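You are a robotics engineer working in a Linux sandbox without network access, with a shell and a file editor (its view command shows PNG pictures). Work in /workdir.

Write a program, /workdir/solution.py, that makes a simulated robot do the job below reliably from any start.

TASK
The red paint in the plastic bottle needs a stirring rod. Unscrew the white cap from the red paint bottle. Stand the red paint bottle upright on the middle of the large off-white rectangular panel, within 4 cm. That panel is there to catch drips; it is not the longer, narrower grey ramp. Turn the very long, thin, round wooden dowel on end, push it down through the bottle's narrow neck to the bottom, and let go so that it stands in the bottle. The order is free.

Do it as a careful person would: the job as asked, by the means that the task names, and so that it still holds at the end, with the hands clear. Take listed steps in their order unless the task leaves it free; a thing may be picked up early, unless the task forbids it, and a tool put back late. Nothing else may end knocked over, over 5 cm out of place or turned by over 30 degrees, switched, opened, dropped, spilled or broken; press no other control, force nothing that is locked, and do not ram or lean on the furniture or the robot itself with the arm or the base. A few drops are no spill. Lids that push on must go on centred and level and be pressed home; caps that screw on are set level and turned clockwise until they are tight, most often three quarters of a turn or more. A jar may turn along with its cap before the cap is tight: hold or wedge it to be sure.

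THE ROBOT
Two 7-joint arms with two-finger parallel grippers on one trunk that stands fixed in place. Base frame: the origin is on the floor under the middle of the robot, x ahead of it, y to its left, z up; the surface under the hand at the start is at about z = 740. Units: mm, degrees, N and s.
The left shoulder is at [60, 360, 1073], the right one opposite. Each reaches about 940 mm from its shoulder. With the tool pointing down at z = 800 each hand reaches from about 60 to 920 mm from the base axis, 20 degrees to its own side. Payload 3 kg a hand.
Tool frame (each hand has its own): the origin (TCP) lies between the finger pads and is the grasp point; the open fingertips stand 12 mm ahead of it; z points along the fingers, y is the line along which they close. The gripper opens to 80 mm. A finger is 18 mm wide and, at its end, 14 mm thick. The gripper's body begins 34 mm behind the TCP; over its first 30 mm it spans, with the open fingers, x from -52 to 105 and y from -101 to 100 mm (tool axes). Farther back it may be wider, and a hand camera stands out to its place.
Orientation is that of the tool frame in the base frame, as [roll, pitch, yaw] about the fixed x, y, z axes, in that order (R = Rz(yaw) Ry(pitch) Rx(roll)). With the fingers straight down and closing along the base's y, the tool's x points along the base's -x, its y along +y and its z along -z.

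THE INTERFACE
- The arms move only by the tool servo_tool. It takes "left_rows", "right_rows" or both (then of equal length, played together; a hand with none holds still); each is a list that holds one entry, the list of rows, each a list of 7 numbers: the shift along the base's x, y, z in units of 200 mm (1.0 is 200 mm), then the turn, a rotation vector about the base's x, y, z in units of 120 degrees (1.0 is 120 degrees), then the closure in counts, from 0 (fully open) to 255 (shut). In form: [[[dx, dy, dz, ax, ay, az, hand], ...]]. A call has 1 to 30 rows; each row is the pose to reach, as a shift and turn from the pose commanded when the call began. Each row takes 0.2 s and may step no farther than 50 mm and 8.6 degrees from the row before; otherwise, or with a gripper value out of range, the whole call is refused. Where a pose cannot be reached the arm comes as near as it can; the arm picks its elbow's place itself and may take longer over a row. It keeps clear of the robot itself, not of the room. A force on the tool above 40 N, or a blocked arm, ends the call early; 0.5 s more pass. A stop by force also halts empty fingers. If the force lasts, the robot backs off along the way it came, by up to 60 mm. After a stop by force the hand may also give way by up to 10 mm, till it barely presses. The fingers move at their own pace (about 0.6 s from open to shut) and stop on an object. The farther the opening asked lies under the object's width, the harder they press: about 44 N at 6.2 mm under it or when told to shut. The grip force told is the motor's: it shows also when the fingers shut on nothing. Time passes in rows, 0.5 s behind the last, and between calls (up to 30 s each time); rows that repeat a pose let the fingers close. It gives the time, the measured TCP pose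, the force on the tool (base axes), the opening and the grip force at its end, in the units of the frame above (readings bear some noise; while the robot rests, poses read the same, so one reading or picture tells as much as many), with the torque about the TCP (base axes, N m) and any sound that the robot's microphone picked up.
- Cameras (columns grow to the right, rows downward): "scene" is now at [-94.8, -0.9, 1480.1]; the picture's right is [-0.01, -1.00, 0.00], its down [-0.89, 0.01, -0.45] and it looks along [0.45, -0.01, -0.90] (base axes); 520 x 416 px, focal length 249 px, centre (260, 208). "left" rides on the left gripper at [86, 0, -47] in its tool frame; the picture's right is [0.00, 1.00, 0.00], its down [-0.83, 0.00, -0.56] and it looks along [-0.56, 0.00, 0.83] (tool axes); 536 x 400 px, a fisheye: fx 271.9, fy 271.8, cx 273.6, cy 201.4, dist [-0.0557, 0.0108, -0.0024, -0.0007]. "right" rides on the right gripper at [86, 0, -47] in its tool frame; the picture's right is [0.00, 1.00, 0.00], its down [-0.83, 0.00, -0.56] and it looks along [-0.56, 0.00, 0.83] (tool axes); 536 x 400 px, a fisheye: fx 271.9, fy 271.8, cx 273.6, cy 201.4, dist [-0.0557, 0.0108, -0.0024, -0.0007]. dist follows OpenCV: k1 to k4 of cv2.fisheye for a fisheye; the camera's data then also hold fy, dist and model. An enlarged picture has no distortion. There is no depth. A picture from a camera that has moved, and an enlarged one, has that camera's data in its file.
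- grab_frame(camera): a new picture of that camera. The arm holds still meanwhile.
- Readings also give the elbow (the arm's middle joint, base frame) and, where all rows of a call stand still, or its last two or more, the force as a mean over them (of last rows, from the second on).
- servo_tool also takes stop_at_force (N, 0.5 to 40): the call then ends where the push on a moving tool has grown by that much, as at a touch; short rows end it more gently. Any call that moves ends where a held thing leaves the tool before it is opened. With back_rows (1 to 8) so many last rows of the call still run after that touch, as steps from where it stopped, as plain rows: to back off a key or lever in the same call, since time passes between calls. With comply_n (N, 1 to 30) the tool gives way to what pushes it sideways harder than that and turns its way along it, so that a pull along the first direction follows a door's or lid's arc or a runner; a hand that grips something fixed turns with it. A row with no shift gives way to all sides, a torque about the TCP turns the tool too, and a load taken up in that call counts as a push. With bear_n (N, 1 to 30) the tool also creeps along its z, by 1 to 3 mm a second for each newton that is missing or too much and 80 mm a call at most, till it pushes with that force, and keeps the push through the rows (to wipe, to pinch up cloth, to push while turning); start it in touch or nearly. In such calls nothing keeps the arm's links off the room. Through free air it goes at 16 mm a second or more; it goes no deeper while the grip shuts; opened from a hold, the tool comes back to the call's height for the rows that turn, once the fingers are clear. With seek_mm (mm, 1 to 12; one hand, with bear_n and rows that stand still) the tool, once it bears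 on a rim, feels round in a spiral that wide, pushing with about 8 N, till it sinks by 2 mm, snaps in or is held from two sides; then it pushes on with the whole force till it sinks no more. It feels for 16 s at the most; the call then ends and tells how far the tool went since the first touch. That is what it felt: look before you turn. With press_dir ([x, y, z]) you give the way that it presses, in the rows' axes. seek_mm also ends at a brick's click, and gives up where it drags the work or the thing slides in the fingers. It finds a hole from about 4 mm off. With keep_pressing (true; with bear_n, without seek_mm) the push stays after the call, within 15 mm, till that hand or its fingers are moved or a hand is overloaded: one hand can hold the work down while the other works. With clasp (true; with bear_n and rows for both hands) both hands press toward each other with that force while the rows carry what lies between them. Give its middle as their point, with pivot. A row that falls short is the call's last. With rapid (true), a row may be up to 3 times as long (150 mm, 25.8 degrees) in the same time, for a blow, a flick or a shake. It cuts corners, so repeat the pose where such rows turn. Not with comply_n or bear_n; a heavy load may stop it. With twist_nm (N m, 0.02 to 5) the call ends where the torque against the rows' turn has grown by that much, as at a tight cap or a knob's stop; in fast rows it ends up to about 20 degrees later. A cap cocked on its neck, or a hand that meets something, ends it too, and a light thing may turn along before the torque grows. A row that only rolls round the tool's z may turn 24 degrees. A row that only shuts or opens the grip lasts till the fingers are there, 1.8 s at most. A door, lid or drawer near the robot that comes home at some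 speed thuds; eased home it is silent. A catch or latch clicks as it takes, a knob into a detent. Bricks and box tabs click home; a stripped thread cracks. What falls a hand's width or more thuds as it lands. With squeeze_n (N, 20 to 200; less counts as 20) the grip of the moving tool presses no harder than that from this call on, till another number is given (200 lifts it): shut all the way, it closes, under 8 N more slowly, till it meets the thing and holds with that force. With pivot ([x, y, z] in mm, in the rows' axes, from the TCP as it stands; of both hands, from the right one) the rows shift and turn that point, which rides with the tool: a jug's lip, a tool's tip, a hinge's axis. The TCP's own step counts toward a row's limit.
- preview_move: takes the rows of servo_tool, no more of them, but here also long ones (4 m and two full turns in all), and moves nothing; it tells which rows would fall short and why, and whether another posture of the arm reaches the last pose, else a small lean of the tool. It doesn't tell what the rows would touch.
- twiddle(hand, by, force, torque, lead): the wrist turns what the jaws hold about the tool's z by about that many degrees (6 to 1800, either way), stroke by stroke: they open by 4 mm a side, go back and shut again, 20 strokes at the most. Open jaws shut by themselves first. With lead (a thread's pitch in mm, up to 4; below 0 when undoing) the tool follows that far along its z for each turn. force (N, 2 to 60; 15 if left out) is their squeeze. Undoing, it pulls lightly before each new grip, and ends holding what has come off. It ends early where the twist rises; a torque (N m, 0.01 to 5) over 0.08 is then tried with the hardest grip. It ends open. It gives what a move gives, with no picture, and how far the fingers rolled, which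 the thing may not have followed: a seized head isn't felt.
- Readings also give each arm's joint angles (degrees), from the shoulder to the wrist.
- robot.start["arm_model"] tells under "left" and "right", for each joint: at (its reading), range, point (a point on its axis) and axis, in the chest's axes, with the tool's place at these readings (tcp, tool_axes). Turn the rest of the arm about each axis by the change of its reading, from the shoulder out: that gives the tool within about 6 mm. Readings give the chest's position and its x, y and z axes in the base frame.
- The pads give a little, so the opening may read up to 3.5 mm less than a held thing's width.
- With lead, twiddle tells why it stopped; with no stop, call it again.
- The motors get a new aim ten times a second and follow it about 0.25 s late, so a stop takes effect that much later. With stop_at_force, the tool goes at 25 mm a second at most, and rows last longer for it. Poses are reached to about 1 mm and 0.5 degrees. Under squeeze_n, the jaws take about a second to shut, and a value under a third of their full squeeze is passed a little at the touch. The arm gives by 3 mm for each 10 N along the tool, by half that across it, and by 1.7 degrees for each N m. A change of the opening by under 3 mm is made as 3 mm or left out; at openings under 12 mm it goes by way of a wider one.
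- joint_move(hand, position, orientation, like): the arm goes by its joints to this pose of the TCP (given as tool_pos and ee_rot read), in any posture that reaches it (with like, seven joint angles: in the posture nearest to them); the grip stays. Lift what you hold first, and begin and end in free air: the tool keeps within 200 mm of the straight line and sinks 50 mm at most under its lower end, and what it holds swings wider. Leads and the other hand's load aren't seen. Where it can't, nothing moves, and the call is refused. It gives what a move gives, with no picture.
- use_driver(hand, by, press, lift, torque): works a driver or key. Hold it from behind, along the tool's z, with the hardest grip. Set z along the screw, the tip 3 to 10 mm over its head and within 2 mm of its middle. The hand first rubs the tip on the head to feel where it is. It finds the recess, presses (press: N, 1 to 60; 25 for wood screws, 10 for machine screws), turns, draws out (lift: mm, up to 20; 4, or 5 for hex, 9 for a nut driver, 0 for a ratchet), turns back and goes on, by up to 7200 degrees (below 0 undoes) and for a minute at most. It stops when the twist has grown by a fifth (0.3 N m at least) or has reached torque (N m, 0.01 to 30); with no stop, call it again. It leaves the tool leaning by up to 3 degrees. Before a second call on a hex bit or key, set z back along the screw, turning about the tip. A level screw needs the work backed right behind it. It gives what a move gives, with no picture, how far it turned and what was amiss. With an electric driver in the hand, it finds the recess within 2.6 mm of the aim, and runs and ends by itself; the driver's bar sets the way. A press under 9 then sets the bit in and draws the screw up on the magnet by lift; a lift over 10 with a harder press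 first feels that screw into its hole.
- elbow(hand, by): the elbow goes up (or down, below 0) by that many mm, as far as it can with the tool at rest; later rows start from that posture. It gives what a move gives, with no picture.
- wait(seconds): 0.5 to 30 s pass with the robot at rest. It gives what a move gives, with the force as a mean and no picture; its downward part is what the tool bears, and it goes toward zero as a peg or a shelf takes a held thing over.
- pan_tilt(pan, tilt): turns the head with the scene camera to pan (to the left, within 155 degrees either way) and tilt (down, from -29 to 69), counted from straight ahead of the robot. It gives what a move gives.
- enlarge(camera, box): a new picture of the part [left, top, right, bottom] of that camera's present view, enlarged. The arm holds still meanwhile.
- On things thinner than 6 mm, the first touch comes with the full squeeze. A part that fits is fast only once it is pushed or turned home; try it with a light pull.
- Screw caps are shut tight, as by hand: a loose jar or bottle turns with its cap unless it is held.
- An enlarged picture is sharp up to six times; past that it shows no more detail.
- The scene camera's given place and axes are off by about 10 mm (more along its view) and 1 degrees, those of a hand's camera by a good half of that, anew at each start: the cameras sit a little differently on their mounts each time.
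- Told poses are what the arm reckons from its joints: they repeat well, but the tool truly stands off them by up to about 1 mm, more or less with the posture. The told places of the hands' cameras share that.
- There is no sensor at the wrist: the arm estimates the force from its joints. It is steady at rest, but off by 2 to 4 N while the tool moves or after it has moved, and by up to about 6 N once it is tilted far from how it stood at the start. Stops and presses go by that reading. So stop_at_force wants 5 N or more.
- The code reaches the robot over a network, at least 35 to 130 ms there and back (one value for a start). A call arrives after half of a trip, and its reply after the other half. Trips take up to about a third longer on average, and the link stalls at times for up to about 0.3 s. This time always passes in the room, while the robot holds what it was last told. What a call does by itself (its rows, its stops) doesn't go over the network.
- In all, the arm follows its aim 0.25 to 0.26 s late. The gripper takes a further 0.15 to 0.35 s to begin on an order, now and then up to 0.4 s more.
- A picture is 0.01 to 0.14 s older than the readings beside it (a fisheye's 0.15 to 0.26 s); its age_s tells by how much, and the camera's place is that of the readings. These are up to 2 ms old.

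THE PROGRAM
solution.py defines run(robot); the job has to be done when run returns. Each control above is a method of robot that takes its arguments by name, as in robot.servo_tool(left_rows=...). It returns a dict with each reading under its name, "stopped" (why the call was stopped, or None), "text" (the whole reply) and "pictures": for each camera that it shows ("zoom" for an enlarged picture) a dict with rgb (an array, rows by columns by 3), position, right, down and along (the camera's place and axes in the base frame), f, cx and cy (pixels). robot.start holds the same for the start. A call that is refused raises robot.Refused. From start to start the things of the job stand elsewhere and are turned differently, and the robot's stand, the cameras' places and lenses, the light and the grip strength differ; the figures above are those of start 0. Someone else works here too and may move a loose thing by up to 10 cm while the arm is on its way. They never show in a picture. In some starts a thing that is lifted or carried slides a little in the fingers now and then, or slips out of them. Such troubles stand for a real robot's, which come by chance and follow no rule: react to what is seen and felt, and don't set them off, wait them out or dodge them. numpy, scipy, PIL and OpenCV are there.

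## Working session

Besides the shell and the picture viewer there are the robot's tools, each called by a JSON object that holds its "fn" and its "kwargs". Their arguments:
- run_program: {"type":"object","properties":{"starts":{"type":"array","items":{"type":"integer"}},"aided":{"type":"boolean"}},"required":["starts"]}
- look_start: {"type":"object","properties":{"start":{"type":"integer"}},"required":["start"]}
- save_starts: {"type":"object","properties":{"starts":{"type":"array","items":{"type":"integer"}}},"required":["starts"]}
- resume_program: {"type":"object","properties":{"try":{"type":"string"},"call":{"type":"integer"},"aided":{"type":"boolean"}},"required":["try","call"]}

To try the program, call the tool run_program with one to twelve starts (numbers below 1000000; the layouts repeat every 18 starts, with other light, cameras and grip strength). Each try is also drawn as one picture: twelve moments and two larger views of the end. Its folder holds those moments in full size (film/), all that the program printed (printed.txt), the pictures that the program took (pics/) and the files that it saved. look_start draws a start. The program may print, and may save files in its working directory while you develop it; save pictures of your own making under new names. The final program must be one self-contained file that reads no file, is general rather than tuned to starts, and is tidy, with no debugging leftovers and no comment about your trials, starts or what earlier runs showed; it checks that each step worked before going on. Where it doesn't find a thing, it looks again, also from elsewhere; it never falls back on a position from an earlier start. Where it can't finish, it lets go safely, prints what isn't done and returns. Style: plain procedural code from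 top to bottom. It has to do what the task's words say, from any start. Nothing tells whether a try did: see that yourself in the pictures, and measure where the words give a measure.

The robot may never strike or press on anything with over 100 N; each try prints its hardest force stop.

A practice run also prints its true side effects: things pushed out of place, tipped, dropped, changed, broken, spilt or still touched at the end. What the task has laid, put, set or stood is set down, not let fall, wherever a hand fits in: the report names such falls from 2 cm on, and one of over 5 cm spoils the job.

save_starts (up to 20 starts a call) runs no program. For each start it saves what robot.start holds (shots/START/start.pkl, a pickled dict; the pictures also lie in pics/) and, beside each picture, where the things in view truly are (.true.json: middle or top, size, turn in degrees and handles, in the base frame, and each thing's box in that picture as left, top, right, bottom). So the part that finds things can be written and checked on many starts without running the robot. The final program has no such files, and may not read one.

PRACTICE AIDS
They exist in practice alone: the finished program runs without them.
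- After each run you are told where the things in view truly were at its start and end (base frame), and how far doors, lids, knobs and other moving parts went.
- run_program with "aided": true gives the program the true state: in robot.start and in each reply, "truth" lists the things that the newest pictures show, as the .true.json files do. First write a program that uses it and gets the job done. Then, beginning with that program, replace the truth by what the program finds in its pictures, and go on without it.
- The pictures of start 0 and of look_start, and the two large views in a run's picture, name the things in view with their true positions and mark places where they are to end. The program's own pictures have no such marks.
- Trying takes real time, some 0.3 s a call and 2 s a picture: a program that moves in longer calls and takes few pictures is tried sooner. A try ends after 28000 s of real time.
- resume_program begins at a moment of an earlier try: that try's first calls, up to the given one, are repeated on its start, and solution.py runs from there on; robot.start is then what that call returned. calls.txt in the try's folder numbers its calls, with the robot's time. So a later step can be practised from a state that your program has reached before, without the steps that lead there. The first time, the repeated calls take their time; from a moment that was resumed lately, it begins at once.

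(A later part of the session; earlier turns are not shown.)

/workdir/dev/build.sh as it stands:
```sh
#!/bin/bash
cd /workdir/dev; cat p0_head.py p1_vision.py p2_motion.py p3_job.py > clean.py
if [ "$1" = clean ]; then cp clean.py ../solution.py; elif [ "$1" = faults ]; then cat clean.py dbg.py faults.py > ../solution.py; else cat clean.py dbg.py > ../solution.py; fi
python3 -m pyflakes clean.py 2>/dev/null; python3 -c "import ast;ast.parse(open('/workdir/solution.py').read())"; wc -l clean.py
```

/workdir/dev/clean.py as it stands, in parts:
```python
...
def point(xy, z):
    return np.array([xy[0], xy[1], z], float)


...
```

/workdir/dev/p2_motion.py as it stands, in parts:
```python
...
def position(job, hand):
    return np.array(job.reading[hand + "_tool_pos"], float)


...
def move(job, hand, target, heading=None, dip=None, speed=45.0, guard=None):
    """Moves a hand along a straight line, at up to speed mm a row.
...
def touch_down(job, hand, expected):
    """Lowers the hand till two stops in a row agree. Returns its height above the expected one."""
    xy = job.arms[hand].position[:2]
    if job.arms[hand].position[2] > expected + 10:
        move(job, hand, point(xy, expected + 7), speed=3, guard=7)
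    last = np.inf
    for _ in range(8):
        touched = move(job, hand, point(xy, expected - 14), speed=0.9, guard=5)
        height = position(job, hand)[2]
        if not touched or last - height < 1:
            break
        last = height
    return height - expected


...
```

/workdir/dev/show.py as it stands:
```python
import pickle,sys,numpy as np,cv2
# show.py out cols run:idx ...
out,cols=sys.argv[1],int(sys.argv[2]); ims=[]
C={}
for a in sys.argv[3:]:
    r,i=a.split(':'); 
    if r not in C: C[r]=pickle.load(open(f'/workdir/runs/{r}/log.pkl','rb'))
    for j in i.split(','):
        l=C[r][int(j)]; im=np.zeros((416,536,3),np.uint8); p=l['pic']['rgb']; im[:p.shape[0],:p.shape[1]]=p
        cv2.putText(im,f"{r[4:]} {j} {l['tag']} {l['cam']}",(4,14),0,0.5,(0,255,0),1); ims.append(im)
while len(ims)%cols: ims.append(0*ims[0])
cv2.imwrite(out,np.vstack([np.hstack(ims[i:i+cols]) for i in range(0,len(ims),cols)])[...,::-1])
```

{"fn": "run_program", "kwargs": {"starts": [0,1,4,7,9,13,14,15], "aided": true}}

```text
start 0: the program ran to its end; ended at 324 s after 199 calls; force stops 0; side effects: none; picture: runs/016_start0/film.png
truly, at the start (base frame, mm): red paint bottle middle [396.0, 56.0, 806.0], turned -92.0 degrees; spare floor panel middle [472.0, 371.0, 744.0], turned -19.0 degrees; wooden dowel middle [450.0, -222.0, 742.0], turned -30.0 degrees; lid middle [396.0, 56.0, 862.0], turned -92.0 degrees; spare wheel middle [670.0, -245.0, 751.0], turned -90.0 degrees; model skip middle [680.0, 5.0, 763.0], turned 0.0 degrees; model timber middle [735.0, -138.0, 747.0], turned -85.0 degrees; model timber middle [750.0, -160.0, 747.0], turned -86.0 degrees
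truly, at the end (base frame, mm): red paint bottle middle [479.0, 370.0, 814.0], turned -89.0 degrees; spare floor panel middle [472.0, 371.0, 744.0], turned -19.0 degrees; wooden dowel middle [471.0, 368.0, 889.0], turned -164.0 degrees; lid middle [456.0, -69.0, 754.0], turned 153.0 degrees; model skip middle [680.0, 5.0, 763.0], turned 0.0 degrees; spare wheel middle [670.0, -245.0, 751.0], turned -90.0 degrees; model timber middle [735.0, -138.0, 747.0], turned -85.0 degrees; model timber middle [760.0, -75.0, 747.0], turned -104.0 degrees
truly, parts that move: near cab door turns from 0 (shut) to 80 (open) degrees: 0 at the start, 0 to 0 on the way, 0 at the end; far cab door turns from 0 (shut) to 80 (open) degrees: 0 at the start, 0 to 0 on the way, 0 at the end; truck front wheels turns from 0 (shut) to 360 (open) degrees: -0 at the start, -0 to -0 on the way, -0 at the end
27 FAULT capcarry 2 carry [476.3  40.3 879. ]
108 FAULT cap 2 put_cap_down [454.2 -70.3 783.1]
163 FAULT dowel 6 measure_tip [ 474.7  -74.4 1083.2]
169 Setback: the dowel's lower end is not to be seen.
196 Setback: the dowel is not where it was.
279 FAULT side 2 carry [473.6 119.7 816.9]
324 The open bottle stands on the panel with the dowel in it.

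start 1: the program ran to its end; ended at 328 s after 204 calls; force stops 0; side effects: none; picture: runs/016_start1/film.png
truly, at the start (base frame, mm): red paint bottle middle [334.0, -14.0, 806.0], turned 152.0 degrees; spare floor panel middle [465.0, 433.0, 744.0], turned -65.0 degrees; wooden dowel middle [400.0, -222.0, 742.0], turned -30.0 degrees; lid middle [334.0, -14.0, 862.0], turned 152.0 degrees; paint brush middle [714.0, 291.0, 745.0], turned 5.0 degrees; spare wheel middle [620.0, -245.0, 751.0], turned -90.0 degrees; paint stirrer middle [741.0, 334.0, 744.0], turned -10.0 degrees; model timber middle [685.0, -138.0, 747.0], turned -85.0 degrees; model timber middle [700.0, -160.0, 747.0], turned -86.0 degrees; model skip middle [630.0, 5.0, 763.0], turned 0.0 degrees
truly, at the end (base frame, mm): red paint bottle middle [469.0, 440.0, 814.0], turned 162.0 degrees; spare floor panel middle [465.0, 433.0, 744.0], turned -65.0 degrees; wooden dowel middle [473.0, 447.0, 889.0], turned 165.0 degrees; lid middle [424.0, -61.0, 754.0], turned 41.0 degrees; model skip middle [630.0, 5.0, 763.0], turned 0.0 degrees; model timber middle [685.0, -138.0, 747.0], turned -85.0 degrees; model timber middle [710.0, -75.0, 747.0], turned -104.0 degrees; spare wheel middle [620.0, -245.0, 751.0], turned -90.0 degrees; model timber middle [700.0, -160.0, 747.0], turned -86.0 degrees; cup of nuts middle [755.0, 15.0, 770.0], turned -90.0 degrees
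truly, parts that move: near cab door turns from 0 (shut) to 80 (open) degrees: 0 at the start, 0 to 0 on the way, 0 at the end; far cab door turns from 0 (shut) to 80 (open) degrees: 0 at the start, 0 to 0 on the way, 0 at the end; truck front wheels turns from 0 (shut) to 360 (open) degrees: -0 at the start, -0 to -0 on the way, -0 at the end; drill switch turns from 0 (shut) to 24 (open) degrees: -0 at the start, -0 to -0 on the way, -0 at the end
28 FAULT capcarry 3 carry [474.5  49.4 877.8]
156 FAULT dowel 4 go_on_with_dowel [ 475.1  -71.5 1083.7]
159 Setback: the dowel slipped out of the fingers.
193 Setback: the right hand lost what it held.
272 FAULT side 2 carry [473.7 123.2 816.1]
327 The open bottle stands on the panel with the dowel in it.

start 4: the program ran to its end; ended at 334 s after 202 calls; force stops 0; side effects: dowel on the floor; picture: runs/016_start4/film.png
truly, at the start (base frame, mm): red paint bottle middle [567.0, -95.0, 806.0], turned 23.0 degrees; spare floor panel middle [435.0, 119.0, 744.0], turned -74.0 degrees; wooden dowel middle [450.0, -272.0, 742.0], turned -30.0 degrees; lid middle [567.0, -95.0, 862.0], turned 23.0 degrees; near cab door middle [375.0, -595.0, 899.0], turned to 0.0 degrees (shut 0.0, open 80.0); far cab door middle [549.0, -595.0, 899.0], turned to 0.0 degrees (shut 0.0, open 80.0); yellow duster middle [773.0, 106.0, 740.0], its own corners [[673.0, 210.0, 741.0], [667.0, 12.0, 741.0], [866.0, 6.0, 742.0], [872.0, 203.0, 741.0]], 100% lying open; paint brush middle [764.0, 241.0, 745.0], turned 5.0 degrees; model skip middle [680.0, -45.0, 763.0], turned 0.0 degrees; cup of nuts middle [805.0, -35.0, 770.0], turned -90.0 degrees; paint stirrer middle [791.0, 284.0, 744.0], turned -10.0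 degrees; spare wheel middle [670.0, -295.0, 751.0], turned -90.0 degrees; model truck middle [462.0, -807.0, 885.0], turned -90.0 degrees; green battery middle [680.0, -400.0, 750.0], turned -86.0 degrees; orange battery middle [910.0, 40.0, 750.0], turned -96.0 degrees; truck front wheels middle [462.0, -615.0, 783.0], turned to -0.0 degrees (shut 0.0, open 360.0)
truly, at the end (base frame, mm): red paint bottle middle [424.0, 107.0, 814.0], turned 28.0 degrees; spare floor panel middle [435.0, 119.0, 744.0], turned -74.0 degrees; wooden dowel middle [21.0, 368.0, 2.0], turned 46.0 degrees; lid middle [415.0, -198.0, 754.0], turned -79.0 degrees; stray screw middle [632.0, -107.0, 742.0], turned -106.0 degrees; stray screw middle [641.0, -231.0, 742.0], turned 20.0 degrees; spare wheel middle [670.0, -295.0, 751.0], turned -90.0 degrees; model skip middle [680.0, -45.0, 763.0], turned 0.0 degrees; model timber middle [735.0, -188.0, 747.0], turned -85.0 degrees; model timber middle [750.0, -210.0, 747.0], turned -86.0 degrees; model timber middle [760.0, -125.0, 747.0], turned -104.0 degrees; model pallet middle [775.0, -305.0, 745.0], turned -99.0 degrees; cup of nuts middle [805.0, -35.0, 770.0], turned -90.0 degrees; far cab door middle [549.0, -595.0, 899.0], turned to 0.0 degrees (shut 0.0, open 80.0); near cab door middle [375.0, -595.0, 899.0], turned to 0.0 degrees (shut 0.0, open 80.0); yellow duster middle [773.0, 106.0, 740.0], its own corners [[673.0, 210.0, 741.0], [667.0, 12.0, 741.0], [866.0, 6.0, 742.0], [872.0, 203.0, 741.0]], 100% lying open
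truly, parts that move: near cab door turns from 0 (shut) to 80 (open) degrees: 0 at the start, 0 to 0 on the way, 0 at the end; far cab door turns from 0 (shut) to 80 (open) degrees: 0 at the start, 0 to 0 on the way, 0 at the end; truck front wheels turns from 0 (shut) to 360 (open) degrees: -0 at the start, -0 to -0 on the way, -0 at the end
159 FAULT dowel 4 go_on_with_dowel [ 488.4 -194.  1083.6]
162 Setback: the dowel slipped out of the fingers.
185 Setback: the dowel is not where it was.
208 Setback: the dowel is not where it was.
240 Setback: the hand missed the dowel.
269 Setback: the hand missed the dowel.
299 Setback: the fingers do not reach the bench.
314 FAULT side 5 carry [424.4 107.9 823.5]
334 Not done: standing the dowel in the bottle.

start 7: the program ran to its end; ended at 296 s after 184 calls; force stops 0; side effects: none; picture: runs/016_start7/film.png
truly, at the start (base frame, mm): red paint bottle middle [454.0, 20.0, 806.0], turned -114.0 degrees; spare floor panel middle [496.0, 521.0, 744.0], turned -42.0 degrees; wooden dowel middle [500.0, -172.0, 742.0], turned -30.0 degrees; lid middle [454.0, 20.0, 862.0], turned -114.0 degrees
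truly, at the end (base frame, mm): red paint bottle middle [500.0, 527.0, 814.0], turned -115.0 degrees; spare floor panel middle [496.0, 521.0, 744.0], turned -42.0 degrees; wooden dowel middle [506.0, 529.0, 892.0], turned -6.0 degrees; lid middle [466.0, -71.0, 754.0], turned 131.0 degrees; model skip middle [730.0, 55.0, 763.0], turned 0.0 degrees; spare wheel middle [720.0, -195.0, 751.0], turned -90.0 degrees
truly, parts that move: near cab door turns from 0 (shut) to 80 (open) degrees: 0 at the start, 0 to 0 on the way, 0 at the end; far cab door turns from 0 (shut) to 80 (open) degrees: 0 at the start, 0 to 0 on the way, 0 at the end; truck front wheels turns from 0 (shut) to 360 (open) degrees: -0 at the start, -0 to -0 on the way, -0 at the end
104 FAULT cap 1 put_cap_down [465.5 -71.8 909.7]
160 FAULT dowel 6 measure_tip [ 489.8  -76.1 1083.7]
166 Setback: the dowel's lower end is not to be seen.
246 FAULT side 2 carry [490.3 119.2 815.8]
296 The open bottle stands on the panel with the dowel in it.

start 9: the program ran to its end; ended at 295 s after 184 calls; force stops 1, the hardest at 40 N; side effects: none; picture: runs/016_start9/film.png
truly, at the start (base frame, mm): red paint bottle middle [415.0, 277.0, 806.0], turned -8.0 degrees; spare floor panel middle [456.0, 525.0, 744.0], turned 139.0 degrees; wooden dowel middle [450.0, -222.0, 742.0], turned -30.0 degrees; lid middle [415.0, 277.0, 862.0], turned -8.0 degrees
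truly, at the end (base frame, mm): red paint bottle middle [457.0, 518.0, 814.0], turned -12.0 degrees; spare floor panel middle [456.0, 525.0, 744.0], turned 139.0 degrees; wooden dowel middle [457.0, 512.0, 892.0], turned -4.0 degrees; lid middle [459.0, -69.0, 754.0], turned -125.0 degrees; model skip middle [680.0, 5.0, 763.0], turned 0.0 degrees; spare wheel middle [670.0, -245.0, 751.0], turned -90.0 degrees; model timber middle [735.0, -138.0, 747.0], turned -85.0 degrees; model timber middle [760.0, -75.0, 747.0], turned -104.0 degrees
truly, parts that move: near cab door turns from 0 (shut) to 80 (open) degrees: 0 at the start, 0 to 0 on the way, 0 at the end; far cab door turns from 0 (shut) to 80 (open) degrees: 0 at the start, 0 to 0 on the way, 0 at the end; truck front wheels turns from 0 (shut) to 360 (open) degrees: -0 at the start, -0 to -0 on the way, -0 at the end
25 FAULT capcarry 1 carry [414.6 276.2 879.1]
173 FAULT dowel 3 go_on_with_dowel [477.8 -65.6 980. ]
176 Setback: the dowel slipped out of the fingers.
264 FAULT side 6 carry [462.2 389.4 824.7]
295 The open bottle stands on the panel with the dowel in it.

start 13: the program ran to its end; ended at 330 s after 208 calls; force stops 0; side effects: none; picture: runs/016_start13/film.png
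truly, at the start (base frame, mm): red paint bottle middle [512.0, 330.0, 806.0], turned -118.0 degrees; spare floor panel middle [479.0, 492.0, 744.0], turned -139.0 degrees; wooden dowel middle [500.0, -172.0, 742.0], turned -30.0 degrees; model skip middle [730.0, 55.0, 763.0], turned 0.0 degrees; lid middle [512.0, 330.0, 862.0], turned -118.0 degrees; model timber middle [785.0, -88.0, 747.0], turned -85.0 degrees; model timber middle [810.0, -25.0, 747.0], turned -104.0 degrees; cup of nuts middle [855.0, 65.0, 770.0], turned -90.0 degrees; model timber middle [800.0, -110.0, 747.0], turned -86.0 degrees; spare wheel middle [720.0, -195.0, 751.0], turned -90.0 degrees
truly, at the end (base frame, mm): red paint bottle middle [481.0, 488.0, 814.0], turned -143.0 degrees; spare floor panel middle [479.0, 492.0, 744.0], turned -139.0 degrees; wooden dowel middle [488.0, 484.0, 889.0], turned 155.0 degrees; lid middle [467.0, -63.0, 754.0], turned 128.0 degrees; model skip middle [730.0, 55.0, 763.0], turned 0.0 degrees; spare wheel middle [720.0, -195.0, 751.0], turned -90.0 degrees
truly, parts that move: near cab door turns from 0 (shut) to 80 (open) degrees: 0 at the start, 0 to 0 on the way, 0 at the end; far cab door turns from 0 (shut) to 80 (open) degrees: 0 at the start, 0 to 0 on the way, 0 at the end; truck front wheels turns from 0 (shut) to 360 (open) degrees: -0 at the start, -0 to -0 on the way, -0 at the end
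30 FAULT capcarry 3 carry [507.2 216.5 887.8]
223 FAULT dowel 11 touch_down [495.3  30.6 942.7]
241 FAULT side 3 carry [491.5 200.5 817. ]
250 Setback: the bottle is not where it was.
330 The open bottle stands on the panel with the dowel in it.

start 14: the program ran to its end; ended at 250 s after 171 calls; force stops 0; side effects: none; picture: runs/016_start14/film.png
truly, at the start (base frame, mm): red paint bottle middle [540.0, 173.0, 806.0], turned 45.0 degrees; spare floor panel middle [508.0, 571.0, 744.0], turned 123.0 degrees; wooden dowel middle [450.0, -172.0, 742.0], turned -30.0 degrees; lid middle [540.0, 173.0, 862.0], turned 45.0 degrees
truly, at the end (base frame, mm): red paint bottle middle [497.0, 560.0, 814.0], turned 45.0 degrees; spare floor panel middle [508.0, 571.0, 744.0], turned 123.0 degrees; wooden dowel middle [493.0, 567.0, 889.0], turned -147.0 degrees; lid middle [435.0, -71.0, 754.0], turned -69.0 degrees; model skip middle [680.0, 55.0, 763.0], turned 0.0 degrees; model timber middle [735.0, -88.0, 747.0], turned -85.0 degrees; model timber middle [760.0, -25.0, 747.0], turned -104.0 degrees; spare wheel middle [670.0, -195.0, 751.0], turned -90.0 degrees
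truly, parts that move: near cab door turns from 0 (shut) to 80 (open) degrees: 0 at the start, 0 to 0 on the way, 0 at the end; far cab door turns from 0 (shut) to 80 (open) degrees: 0 at the start, 0 to 0 on the way, 0 at the end; truck front wheels turns from 0 (shut) to 360 (open) degrees: -0 at the start, -0 to -0 on the way, -0 at the end; drill switch turns from 0 (shut) to 24 (open) degrees: -0 at the start, -0 to -0 on the way, -0 at the end
35 FAULT capcarry 2 carry [540.5 172.3 880.5]
191 FAULT dowel 10 go_on_with_dowel [ 478.2   28.7 1084.5]
194 Setback: the dowel slipped out of the fingers.
197 FAULT side 1 carry [480.2  38.1 816.1]
250 The open bottle stands on the panel with the dowel in it.

start 15: the program ran to its end; ended at 300 s after 196 calls; force stops 0; side effects: none; picture: runs/016_start15/film.png
truly, at the start (base frame, mm): red paint bottle middle [630.0, -131.0, 806.0], turned 89.0 degrees; spare floor panel middle [464.0, 434.0, 744.0], turned -109.0 degrees; wooden dowel middle [500.0, -272.0, 742.0], turned -30.0 degrees; far cab door middle [599.0, -595.0, 899.0], turned to 0.0 degrees (shut 0.0, open 80.0); lid middle [630.0, -131.0, 862.0], turned 89.0 degrees; near cab door middle [425.0, -595.0, 899.0], turned to 0.0 degrees (shut 0.0, open 80.0); model truck middle [512.0, -807.0, 885.0], turned -90.0 degrees; spare wheel middle [720.0, -295.0, 751.0], turned -90.0 degrees; green battery middle [730.0, -400.0, 750.0], turned -86.0 degrees; truck front wheels middle [512.0, -615.0, 783.0], turned to -0.0 degrees (shut 0.0, open 360.0); model pallet middle [825.0, -305.0, 745.0], turned -99.0 degrees
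truly, at the end (base frame, mm): red paint bottle middle [466.0, 440.0, 814.0], turned 86.0 degrees; spare floor panel middle [464.0, 434.0, 744.0], turned -109.0 degrees; wooden dowel middle [467.0, 446.0, 892.0], turned 170.0 degrees; lid middle [472.0, -71.0, 754.0], turned -29.0 degrees; model skip middle [730.0, -45.0, 763.0], turned 0.0 degrees
truly, parts that move: far cab door turns from 0 (shut) to 80 (open) degrees: 0 at the start, 0 to 0 on the way, 0 at the end; near cab door turns from 0 (shut) to 80 (open) degrees: 0 at the start, 0 to 0 on the way, 0 at the end; truck front wheels turns from 0 (shut) to 360 (open) degrees: -0 at the start, -0 to -0 on the way, -0 at the end
26 FAULT capcarry 1 carry [ 629.  -129.4  879.1]
127 FAULT cap 2 put_cap_down [470.8 -72.  783. ]
164 FAULT dowel 1 insert_dowel [ 473.7 -313.8  779.8]
169 Setback: the dowel slipped out of the fingers.
241 FAULT side 1 carry [491.7  38.8 815.7]
300 The open bottle stands on the panel with the dowel in it.
```

```bash
cd /workdir; f(){ awk -v a=$2 -v b=$3 '$1>a && $1<b' runs/$1/trace.txt | sed 's/bottle\[.*panel\[[^]]*\] t0//; s/stopped in row/STOP/; s/(right hand): the force on the tool changed by as much.*//' | cut -c1-200; }; f 016_start4 158 305 | grep -v "^ *[0-9.]*   r.*gap \(79\|80\|2[0-9]\)" ; echo; f 016_start1 175 200 | tail -14; grep -n "40 N" runs/016_start9/trace.txt | cut -c1-200
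```

```text
 159.0   r [488.4, -194.0, 1083.6] F[-4.0, 2.0, -1.2] gap 4.0 q -58 -5 51 142 86 97 39  
 159.0 PRINT FAULT dowel 4 go_on_with_dowel [ 488.4 -194.  1083.6]
 160.8   r [488.1, -193.9, 1083.6] F[-5.1, 2.5, -0.3] gap 9.9 q -58 -5 51 143 86 97 39  
 162.0   r [488.1, -193.9, 1083.6] F[-5.1, 2.5, -0.3] gap 0.0 q -58 -5 51 143 86 97 39  
 162.0 PRINT Setback: the dowel slipped out of the fingers.
 163.5   r [488.1, -193.9, 1083.6] F[-5.1, 2.6, -0.5] gap 5.9 q -58 -5 51 143 86 97 39  
 164.7 dowel_stands  -> False < stand_dowel
 172.4 PIC 18 search<pick_dowel  dowel[458.0, -129.0, 794.0] t68 lid[429.0, -190.0, 754.0] t0
 172.4 find_dowel  -> None < search
 174.2 PIC 19 search<pick_dowel  dowel[458.0, -129.0, 794.0] t68 lid[429.0, -190.0, 754.0] t0
 174.2 find_dowel  -> ([ 486.2 -257.6], [471.1  41.1]) < search
 174.2 choose_dowel_grip  -> ([ 480.9 -153.2], 272.90, 45.00) < pick_dowel
 175.9   r [390.2, -149.6, 1165.1] F[-0.4, -0.6, 0.0] gap 30.7 q -33 -51 47 132 34 88 0  
 180.5   r [480.8, -152.3, 1020.3] F[1.5, 0.4, -1.3] gap 30.7 q -28 -16 52 137 16 53 -79  
 182.1   r [480.5, -152.4, 880.0] F[-0.1, -0.7, -0.3] gap 30.7 q -31 11 55 143 -18 31 -53  
 182.1 PIC 20 see_dowel<w  dowel[458.0, -129.0, 794.0] t68 lid[429.0, -190.0, 754.0] t0
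 182.1 see_dowel (, [ 480.9 -153.2], 272.90, 45.00, 25) -> ([ 465.5 -165.5], 281.56) < pick_dowel
 184.6   r [465.2, -164.7, 765.8] F[0.6, -0.4, 0.2] gap 30.7 q -13 28 31 141 -48 19 -40  
 184.6 PIC 21 see_dowel<w  dowel[458.0, -129.0, 794.0] t68 lid[428.0, -190.0, 754.0] t0
 184.6 see_dowel RAISED the dowel is not where it was
 184.6 PRINT Setback: the dowel is not where it was.
 185.8   r [465.1, -164.9, 765.9] F[0.5, -0.6, 0.1] gap 35.6 q -13 28 31 141 -48 19 -40  
 187.2   r [465.1, -164.8, 765.9] F[0.4, -0.4, 0.1] gap 54.5 q -13 28 31 141 -48 19 -40  
 189.3   r [465.0, -165.3, 914.6] F[0.3, -0.7, 0.4] gap 54.5 q -43 -4 70 146 6 34 -80  
 189.3 dowel_stands  -> False < stand_dowel
 197.3 PIC 22 search<pick_dowel  dowel[458.0, -129.0, 794.0] t68 lid[419.0, -196.0, 754.0] t0
 197.3 find_dowel  -> ([ 487.2 -259.1], [456.9  27.5]) < search
 197.3 choose_dowel_grip  -> ([ 477.3 -165.5], 276.03, 50.00) < pick_dowel
 199.2   r [438.6, -107.5, 1164.6] F[-0.2, -1.2, -1.1] gap 30.0 q -45 -49 58 122 39 88 0  
 204.0   r [477.0, -164.8, 1020.2] F[-0.6, -0.4, 0.9] gap 30.0 q -36 -22 59 138 24 55 -89  
 205.7   r [477.1, -164.4, 879.6] F[-1.8, 0.3, -0.4] gap 30.0 q -42 13 64 144 -22 31 -55  
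 205.7 PIC 23 see_dowel<w  dowel[458.0, -130.0, 794.0] t68 lid[419.0, -196.0, 754.0] t0
 205.7 see_dowel (, [ 477.3 -165.5], 276.03, 50.00, 25) -> ([ 468.1 -171.6], 281.56) < pick_dowel
 208.1   r [467.7, -171.2, 765.6] F[0.1, -1.0, 0.6] gap 30.0 q -19 30 35 140 -52 21 -38  
 208.1 PIC 24 see_dowel<w  dowel[458.0, -130.0, 794.0] t68 lid[419.0, -196.0, 754.0] t0
 208.1 see_dowel RAISED the dowel is not where it was
 208.1 PRINT Setback: the dowel is not where it was.
 209.5   r [467.6, -171.2, 765.7] F[0.2, -1.0, 0.3] gap 35.0 q -19 30 35 140 -52 21 -38  
 210.7   r [467.6, -171.2, 765.7] F[0.2, -1.0, 0.4] gap 54.1 q -19 30 35 140 -52 21 -38  
 213.0   r [468.3, -171.4, 915.0] F[-0.7, 0.5, -1.5] gap 54.1 q -76 7 99 146 -13 35 -67  
 213.0 dowel_stands  -> False < stand_dowel
 220.9 PIC 25 search<pick_dowel  dowel[458.0, -130.0, 794.0] t68 lid[415.0, -198.0, 754.0] t0
 220.9 find_dowel  -> None < search
 222.2 PIC 26 search<pick_dowel  dowel[458.0, -130.0, 794.0] t68 lid[415.0, -198.0, 754.0] t0
 222.2 find_dowel  -> ([ 487.5 -259. ], [467.7  37.9]) < search
 222.2 choose_dowel_grip  -> ([ 481.2 -165.4], 273.82, 55.00) < pick_dowel
 223.9   r [389.5, -150.2, 1164.8] F[-1.7, -0.7, -0.8] gap 30.4 q -104 38 146 134 -20 79 51  
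 228.5   r [481.2, -164.8, 1019.6] F[-0.8, 0.8, 0.7] gap 30.4 q -78 36 108 136 -38 62 -39  
 230.1   r [480.8, -165.2, 880.5] F[0.1, 0.7, -0.6] gap 30.4 q -56 31 77 141 -48 42 -35  
 230.1 PIC 27 see_dowel<w  dowel[458.0, -130.0, 794.0] t68 lid[415.0, -198.0, 754.0] t0
 230.1 see_dowel (, [ 481.2 -165.4], 273.82, 55.00, 25) -> ([ 468.9 -175.6], 281.97) < pick_dowel
 232.5   r [468.4, -175.5, 765.4] F[0.6, -0.3, -0.5] gap 30.4 q -38 41 52 138 -69 33 -30  
 232.5 PIC 28 see_dowel<w  dowel[458.0, -130.0, 794.0] t68 lid[415.0, -198.0, 754.0] t0
 232.5 see_dowel (, [ 468.9 -175.6], 281.97, 55.00, 8) -> ([ 471.1 -177.6], 280.74) < pick_dowel
 233.8   r [470.6, -176.8, 760.6] F[0.7, -2.2, 0.1] gap 30.4 q -37 42 51 137 -70 33 -29  
 236.9   r [471.4, -177.0, 752.7] F[0.6, -0.4, 1.5] gap 30.4 q -36 43 49 137 -71 33 -28 STOP 13 
 238.1   r [471.2, -177.0, 752.8] F[-0.6, -0.6, -0.1] gap 30.4 q -36 43 49 137 -72 32 -27 STOP 4 
 238.1 touch_down (, right, 752.00) -> 0.80 < pick_dowel
 238.1 PIC 29 see_dowel<w  dowel[458.0, -130.0, 794.0] t68 lid[415.0, -198.0, 754.0] t0
 238.1 see_dowel (, [ 471.1 -177.6], 280.74, 55.00, 7) -> ([ 472.2 -175.2], 280.10) < pick_dowel
 239.6   r [471.2, -177.0, 753.1] F[-0.6, -1.1, 0.9] gap 0.0 q -36 42 49 137 -72 32 -27  
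 239.6 PRINT Setback: the hand missed the dowel.
 241.1   r [471.2, -177.1, 753.1] F[-1.0, -0.7, -0.2] gap 5.9 q -36 42 49 137 -72 32 -27  
 244.6 dowel_stands  -> False < stand_dowel
 252.6 PIC 30 search<pick_dowel  dowel[458.0, -130.0, 794.0] t68 lid[415.0, -198.0, 754.0] t0
 252.6 find_dowel  -> ([ 490.4 -257.8], [454.8  27.7]) < search
 252.6 choose_dowel_grip  -> ([ 479.4 -169.6], 277.11, 55.00) < pick_dowel
 260.4 PIC 31 see_dowel<w  dowel[459.0, -130.0, 794.0] t68 lid[415.0, -198.0, 754.0] t0
 260.4 see_dowel (, [ 479.4 -169.6], 277.11, 55.00, 25) -> ([ 468.7 -175.7], 282.38) < pick_dowel
 262.8 PIC 32 see_dowel<w  dowel[459.0, -130.0, 794.0] t68 lid[415.0, -198.0, 754.0] t0
 262.8 see_dowel (, [ 468.7 -175.7], 282.38, 55.00, 8) -> ([ 472.  -175.3], 280.96) < pick_dowel
 267.9 touch_down (, right, 752.00) -> 1.50 < pick_dowel
 267.9 PIC 33 see_dowel<w  dowel[459.0, -130.0, 794.0] t68 lid[415.0, -198.0, 754.0] t0
 267.9 see_dowel (, [ 472.  -175.3], 280.96, 55.00, 7) -> ([ 472.9 -175.4], 280.66) < pick_dowel
 269.4   r [471.8, -175.5, 753.5] F[0.2, -1.5, 1.6] gap 0.0 q -29 38 43 137 -66 27 -30  
 269.4 PRINT Setback: the hand missed the dowel.
 270.6   r [471.8, -175.5, 753.5] F[0.3, -1.6, 1.4] gap 5.9 q -29 38 43 137 -65 27 -30  
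 274.1 dowel_stands  -> False < stand_dowel
 282.5 PIC 34 search<pick_dowel  dowel[459.0, -130.0, 794.0] t68 lid[415.0, -198.0, 754.0] t0
 282.5 find_dowel  -> None < search
 283.8 PIC 35 search<pick_dowel  dowel[459.0, -130.0, 794.0] t68 lid[415.0, -198.0, 754.0] t0
 283.8 find_dowel  -> ([ 489.5 -259.1], [464.1  36.6]) < search
 283.8 choose_dowel_grip  -> ([ 481.1 -161.1], 274.92, 50.00) < pick_dowel
 285.4   r [390.2, -150.3, 1164.9] F[0.5, 0.6, -1.6] gap 30.7 q -105 37 146 133 -19 79 50  
 290.0   r [481.2, -160.9, 1019.2] F[0.7, -0.2, 0.7] gap 30.7 q -78 34 108 136 -37 62 -41  
 291.6   r [480.8, -160.9, 880.1] F[-0.6, 1.0, -0.8] gap 30.7 q -54 29 76 141 -46 41 -37  
 291.6 PIC 36 see_dowel<w  dowel[459.0, -130.0, 794.0] t69 lid[415.0, -198.0, 754.0] t0
 291.6 see_dowel (, [ 481.1 -161.1], 274.92, 50.00, 25) -> ([ 469.  -170.9], 283.17) < pick_dowel
 294.1   r [468.8, -170.3, 765.5] F[-0.8, 0.4, -1.2] gap 30.7 q -34 39 49 138 -67 32 -31  
 294.1 PIC 37 see_dowel<w  dowel[459.0, -130.0, 794.0] t69 lid[415.0, -198.0, 754.0] t0
 294.1 see_dowel (, [ 469.  -170.9], 283.17, 50.00, 8) -> ([ 472.6 -170.7], 281.70) < pick_dowel
 295.3   r [472.9, -170.4, 761.1] F[0.9, -1.0, -1.0] gap 30.7 q -33 40 48 137 -67 32 -30  
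 297.8   r [473.0, -170.8, 755.2] F[0.1, -1.1, 0.0] gap 30.7 q -33 41 47 137 -68 31 -29 STOP 10 
 299.1   r [473.2, -170.7, 755.0] F[1.2, -0.2, -0.5] gap 30.7 q -33 41 47 137 -68 31 -30 STOP 3 
 299.1 touch_down (, right, 752.00) -> 3.00 < pick_dowel
 299.1 PRINT Setback: the fingers do not reach the bench.
 300.3   r [473.2, -170.7, 755.0] F[1.1, 0.3, -0.9] gap 35.6 q -33 41 47 137 -68 31 -30  
 301.4   r [472.0, -171.0, 755.4] F[0.9, -0.5, -1.3] gap 54.5 q -33 41 47 137 -69 31 -29  
 303.8   r [472.3, -170.9, 914.9] F[-1.2, -1.0, -2.2] gap 54.5 q -67 26 89 143 -40 43 -48  

 185.6   r [472.3, -142.3, 752.5] F[0.0, 0.9, -0.5] gap 29.8 q 8 28 14 139 -28 14 -51 STOP 2 
 185.6 touch_down (, right, 752.00) -> 0.50 < pick_dowel
 185.6 PIC 22 see_dowel<w  dowel[462.0, -93.0, 742.0] t90 lid[424.0, -61.0, 754.0] t0
 185.6 see_dowel (, [ 471.6 -143. ], 280.28, 50.00, 7) -> ([ 471.2 -143.1], 280.35) < pick_dowel
 187.0   r [472.3, -143.1, 752.7] F[0.3, 0.5, 0.7] gap 3.8 q 8 28 14 139 -28 14 -51  
 188.7   r [472.0, -143.2, 779.6] F[0.7, 0.2, -3.9] gap 3.8 q 4 23 18 141 -24 17 -54  
 190.9   r [471.7, -142.9, 929.9] F[0.3, 0.3, -2.2] gap 3.8 q -4 -1 32 143 1 38 -73  
 193.3   r [472.7, -123.4, 942.1] F[-0.6, 0.6, -1.9] gap 0.0 q -2 0 33 138 -2 44 -22 STOP 10 (right hand): the held thing left the tool; the commanded pose is now the measured one 
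 193.3 PRINT Setback: the right hand lost what it held.
 194.4   r [472.6, -123.5, 942.0] F[0.4, -0.5, -3.4] gap 6.0 q -2 0 33 138 -2 44 -23  
 195.5   r [472.6, -123.5, 942.0] F[0.2, -0.6, -3.4] gap 24.0 q -2 0 33 138 -2 44 -23  
 195.5 dowel_stands  -> False < stand_dowel
 197.1   r [472.6, -123.5, 942.0] F[0.3, -0.5, -3.4] gap 79.9 q -2 0 33 138 -2 44 -23  
 198.6   r [472.7, -123.1, 1059.7] F[0.3, 1.1, -2.7] gap 79.9 q -1 -11 30 130 4 62 -26  
137: 159.0   r [423.3, -266.3, 752.5] F[-0.8, 0.5, -0.1] gap 29.9 q 5 21 3 156 -23 3 -27 stopped in row 11 (right hand): the force on the tool passed its limit at 40 N (the readings are from after th 
```

```bash
cd /workdir; grep PIC runs/016_start4/trace.txt | tail -12 | cut -c1-200; python3 dev/show.py /tmp/a.png 3 016_start4:17,19,20,28,38,39,40,41,42
```

```text
 267.9 PIC 33 see_dowel<w bottle[488.0, -79.0, 806.0] t0 panel[435.0, 119.0, 744.0] t0 dowel[459.0, -130.0, 794.0] t68 lid[415.0, -198.0, 754.0] t0
 282.5 PIC 34 search<pick_dowel bottle[488.0, -79.0, 806.0] t0 panel[435.0, 119.0, 744.0] t0 dowel[459.0, -130.0, 794.0] t68 lid[415.0, -198.0, 754.0] t0
 283.8 PIC 35 search<pick_dowel bottle[488.0, -79.0, 807.0] t0 panel[435.0, 119.0, 744.0] t0 dowel[459.0, -130.0, 794.0] t68 lid[415.0, -198.0, 754.0] t0
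 291.6 PIC 36 see_dowel<w bottle[488.0, -79.0, 806.0] t0 panel[435.0, 119.0, 744.0] t0 dowel[459.0, -130.0, 794.0] t69 lid[415.0, -198.0, 754.0] t0
 294.1 PIC 37 see_dowel<w bottle[488.0, -79.0, 806.0] t0 panel[435.0, 119.0, 744.0] t0 dowel[459.0, -130.0, 794.0] t69 lid[415.0, -198.0, 754.0] t0
 305.0 PIC 38 carry<place_bottle bottle[488.0, -79.0, 832.0] t0 panel[435.0, 119.0, 744.0] t0 dowel[458.0, -127.0, 814.0] t59 lid[415.0, -198.0, 754.0] t0
 307.5 PIC 39 carry<place_bottle bottle[466.0, -15.0, 832.0] t0 panel[435.0, 119.0, 744.0] t0 dowel[438.0, -63.0, 814.0] t60 lid[415.0, -198.0, 754.0] t0
 309.3 PIC 40 carry<place_bottle bottle[455.0, 19.0, 832.0] t0 panel[435.0, 119.0, 744.0] t0 dowel[427.0, -30.0, 813.0] t60 lid[415.0, -198.0, 754.0] t0
 312.0 PIC 41 carry<place_bottle bottle[429.0, 95.0, 833.0] t0 panel[435.0, 119.0, 744.0] t0 dowel[402.0, 45.0, 813.0] t60 lid[415.0, -198.0, 754.0] t0
 317.3 PIC 42 carry<place_bottle bottle[424.0, 107.0, 814.0] t0 panel[435.0, 119.0, 744.0] t0 dowel[397.0, 57.0, 812.0] t60 lid[415.0, -198.0, 754.0] t0
 317.3 PIC 43 see_panel_from_head<w bottle[424.0, 107.0, 814.0] t0 panel[435.0, 119.0, 744.0] t0 dowel[397.0, 57.0, 812.0] t60 lid[415.0, -198.0, 754.0] t0
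 334.4 PIC 44 search<see_from_above bottle[424.0, 107.0, 814.0] t0 panel[435.0, 119.0, 744.0] t0 dowel[21.0, 368.0, 2.0] t90 lid[415.0, -198.0, 754.0] t0
```

View /tmp/a.png

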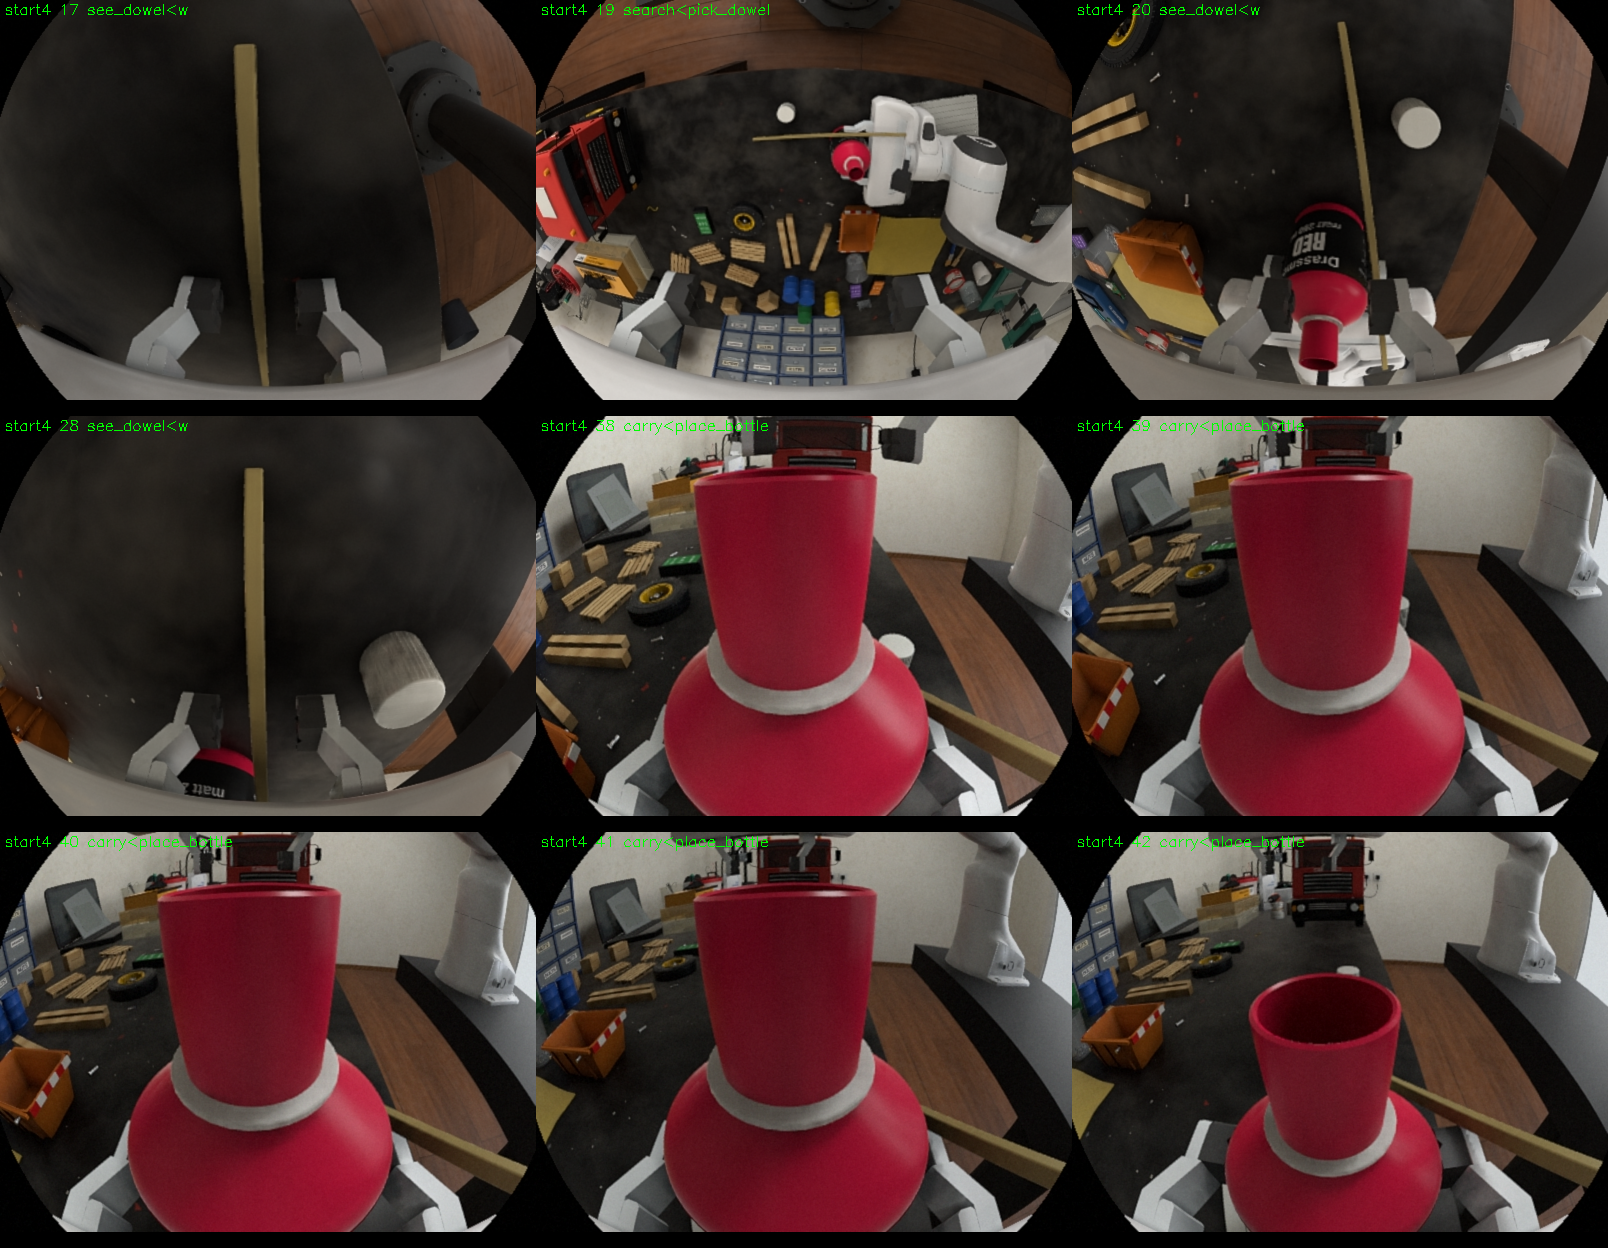

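```bash
cd /workdir; awk '$1>238 && $1<275' runs/016_start13/trace.txt | sed 's/panel\[[^]]*\] t0//; s/stopped in row/STOP/; s/hand): the force on the tool changed by as much.*//; s/lid.*//' | cut -c1-170; grep -h "PIC" runs/016_start13/trace.txt | tail -22 | cut -c1-90; cat runs/016_start9/calls.txt | sed -n '88,96p' | cut -c1-400
```

```text
 238.1   l [494.8, 121.0, 816.8] F[1.4, -0.3, -0.9] gap 63.1 q -22 43 26 129 83 73 11  
 238.1 PIC 32 carry<place_bottle bottle[495.0, 122.0, 825.0] t1  dowel[495.0, 128.0, 903.0] t4 
 238.1 fit_bottle ({}, [493.5 121.1 758. ]) -> ([494.5 120.9 758. ], 0.87) < carry
 241.0   l [491.5, 200.5, 817.0] F[2.5, -0.1, -1.0] gap 63.1 q -28 41 20 130 75 78 12  
 241.0 PRINT FAULT side 3 carry [491.5 200.5 817. ]
 242.8   l [491.4, 200.4, 817.2] F[0.7, 1.4, 0.8] gap 69.2 q -28 41 20 130 75 78 12  
 244.5   l [491.0, 200.3, 817.3] F[-0.1, 1.6, 1.2] gap 65.7 q -28 41 20 130 75 78 12  
 244.5 PIC 33 carry<place_bottle bottle[490.0, 197.0, 809.0] t9  dowel[509.0, 197.0, 882.0] t23 
 244.5 fit_bottle ({}, [491.3 200.8 758. ]) -> ([495.9 193.2 737.4], 0.73) < carry
 246.2   l [491.5, 200.3, 817.3] F[-0.8, 1.5, 1.6] gap 65.4 q -28 41 20 130 75 79 12 STOP 2 (left 
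 247.5   l [491.3, 200.3, 817.4] F[-0.7, 1.2, 1.6] gap 65.4 q -28 41 20 130 75 78 12 STOP 4 (left 
 247.5 touch_down (, left, 819.45) -> -2.05 < set_down
 248.7   l [491.1, 200.3, 817.3] F[-0.7, 1.1, 0.8] gap 70.7 q -28 41 20 130 75 79 12  
 249.9   l [492.0, 200.7, 817.2] F[-1.2, 0.7, 1.9] gap 79.4 q -28 41 20 130 75 79 12  
 249.9 PIC 34 see_bottle<carry bottle[483.0, 198.0, 807.0] t2  dowel[493.0, 197.0, 881.0] t15 
 249.9 fit_bottle ({}, [495.9 193.2 740. ]) -> ([483.9 196.2 740. ], 0.74) < see_bottle
 249.9 PRINT Setback: the bottle is not where it was.
 251.9   l [491.5, 255.8, 827.3] F[-0.6, -1.7, 1.7] gap 79.4 q -31 39 17 129 69 83 14  
 254.5   l [491.3, 286.0, 1089.6] F[0.3, -0.1, 1.0] gap 79.4 q -28 -16 18 138 55 79 56  
 259.5   l [422.3, 340.6, 1164.4] F[2.2, -1.7, -0.5] gap 79.4 q -17 -37 16 138 10 78 -6  
 259.5 PIC 35 search<see_from_above bottle[483.0, 200.0, 806.0] t0  dowel[490.0, 199.0, 881.0] t14 
 259.5 fit_bottle ({}, [475.4 200.5 740. ]) -> ([482.2 195.5 740. ], 0.61) < find_bottle
 259.5 find_panel  -> ([480. 488.], 40) < find_both
 265.1   l [482.4, 395.8, 1079.9] F[-0.3, -0.2, 2.1] gap 79.4 q -34 -16 15 135 37 77 55  
 268.1   l [482.2, 326.0, 900.0] F[0.6, 1.4, 2.5] gap 79.4 q -37 28 13 132 64 93 20  
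 269.9   l [482.8, 265.9, 810.3] F[1.5, 1.2, 2.7] gap 79.4 q -31 42 15 128 68 84 12  
 269.9 PIC 36 see_bottle<take_by_body bottle[483.0, 200.0, 806.0] t0  dowel[490.0, 199.0, 881.0] t14 
 269.9 fit_bottle ({}, [482.2 195.5 740. ]) -> ([482.4 197.2 740. ], 0.81) < see_bottle
 271.2   l [482.1, 248.0, 807.6] F[2.8, 0.2, 1.0] gap 79.4 q -30 42 16 129 69 82 12  
 273.2   l [482.6, 197.2, 807.9] F[0.2, 3.5, 2.5] gap 79.4 q -27 42 20 130 75 78 10  
 274.2   l [482.9, 197.0, 798.1] F[1.8, 1.0, 3.6] gap 79.4 q -27 44 19 129 75 78 10  
 202.6 PIC 28 measure_tip<w bottle[497.0, 42.0, 806.0] t0 panel[479.0, 492.0, 744.0] t0 do
 206.4 PIC 29 measure_tip<w bottle[497.0, 42.0, 807.0] t0 panel[479.0, 492.0, 744.0] t0 do
 234.0 PIC 30 dowel_stands<w bottle[497.0, 42.0, 807.0] t0 panel[479.0, 492.0, 744.0] t0 d
 235.2 PIC 31 carry<place_bottle bottle[497.0, 42.0, 824.0] t0 panel[479.0, 492.0, 744.0] 
 238.1 PIC 32 carry<place_bottle bottle[495.0, 122.0, 825.0] t1 panel[479.0, 492.0, 744.0]
 244.5 PIC 33 carry<place_bottle bottle[490.0, 197.0, 809.0] t9 panel[479.0, 492.0, 744.0]
 249.9 PIC 34 see_bottle<carry bottle[483.0, 198.0, 807.0] t2 panel[479.0, 492.0, 744.0] t
 259.5 PIC 35 search<see_from_above bottle[483.0, 200.0, 806.0] t0 panel[479.0, 492.0, 744
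 269.9 PIC 36 see_bottle<take_by_body bottle[483.0, 200.0, 806.0] t0 panel[479.0, 492.0, 7
 275.9 PIC 37 see_bottle<take_by_body bottle[483.0, 200.0, 806.0] t0 panel[479.0, 492.0, 7
 277.3 PIC 38 carry<place_bottle bottle[482.0, 200.0, 806.0] t0 panel[479.0, 492.0, 744.0]
 283.0 PIC 39 see_bottle<carry bottle[482.0, 200.0, 806.0] t0 panel[479.0, 492.0, 744.0] t
 287.4 PIC 40 carry<place_bottle bottle[481.0, 200.0, 824.0] t0 panel[479.0, 492.0, 744.0]
 290.2 PIC 41 carry<place_bottle bottle[481.0, 270.0, 807.0] t0 panel[479.0, 492.0, 744.0]
 295.9 PIC 42 see_bottle<carry bottle[481.0, 270.0, 806.0] t0 panel[479.0, 492.0, 744.0] t
 300.7 PIC 43 carry<place_bottle bottle[480.0, 271.0, 832.0] t0 panel[479.0, 492.0, 744.0]
 303.4 PIC 44 carry<place_bottle bottle[481.0, 338.0, 834.0] t0 panel[479.0, 492.0, 744.0]
 305.2 PIC 45 carry<place_bottle bottle[481.0, 373.0, 833.0] t0 panel[479.0, 492.0, 744.0]
 307.2 PIC 46 carry<place_bottle bottle[481.0, 408.0, 834.0] t0 panel[479.0, 492.0, 744.0]
 309.9 PIC 47 carry<place_bottle bottle[480.0, 488.0, 834.0] t0 panel[479.0, 492.0, 744.0]
 309.9 PIC 48 see_panel_from_head<w bottle[480.0, 488.0, 834.0] t0 panel[479.0, 492.0, 744
 330.0 PIC 49 search<see_from_above bottle[481.0, 488.0, 814.0] t0 panel[479.0, 492.0, 744
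88 135.7 s servo_tool
89 138.0 s servo_tool
90 138.1 s grab_frame
91 139.8 s servo_tool
92 141.5 s servo_tool
93 145.8 s servo_tool
94 145.9 s grab_frame
95 147.9 s servo_tool
96 151.1 s servo_tool
```

```bash
cd /workdir/dev; python3 - <<'E'
s=open('p2_motion.py').read()
old=s[s.index("    xy = job.arms[hand].position[:2]\n"):s.index("    last = np.inf\n")]
new='''    xy = job.arms[hand].position[:2]
    for above, speed in ((8, 3.0), (2.5, 1.0)):
        if position(job, hand)[2] > expected + above + 1:
            move(job, hand, point(xy, expected + above), speed=speed, guard=6)
'''
s=s.replace(old,new).replace("speed=0.9, guard=5","speed=0.5, guard=5")
open('p2_motion.py','w').write(s)
E
./build.sh; sed -n '/^def touch_down/,/^def withdraw/p' p2_motion.py
```

```text
983 clean.py
def touch_down(job, hand, expected):
    """Lowers the hand till two stops in a row agree. Returns its height above the expected one."""
    xy = job.arms[hand].position[:2]
    for above, speed in ((8, 3.0), (2.5, 1.0)):
        if position(job, hand)[2] > expected + above + 1:
            move(job, hand, point(xy, expected + above), speed=speed, guard=6)
    last = np.inf
    for _ in range(8):
        touched = move(job, hand, point(xy, expected - 14), speed=0.5, guard=5)
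        height = position(job, hand)[2]
        if not touched or last - height < 1:
            break
        last = height
    return height - expected


def withdraw(job, hand):
```

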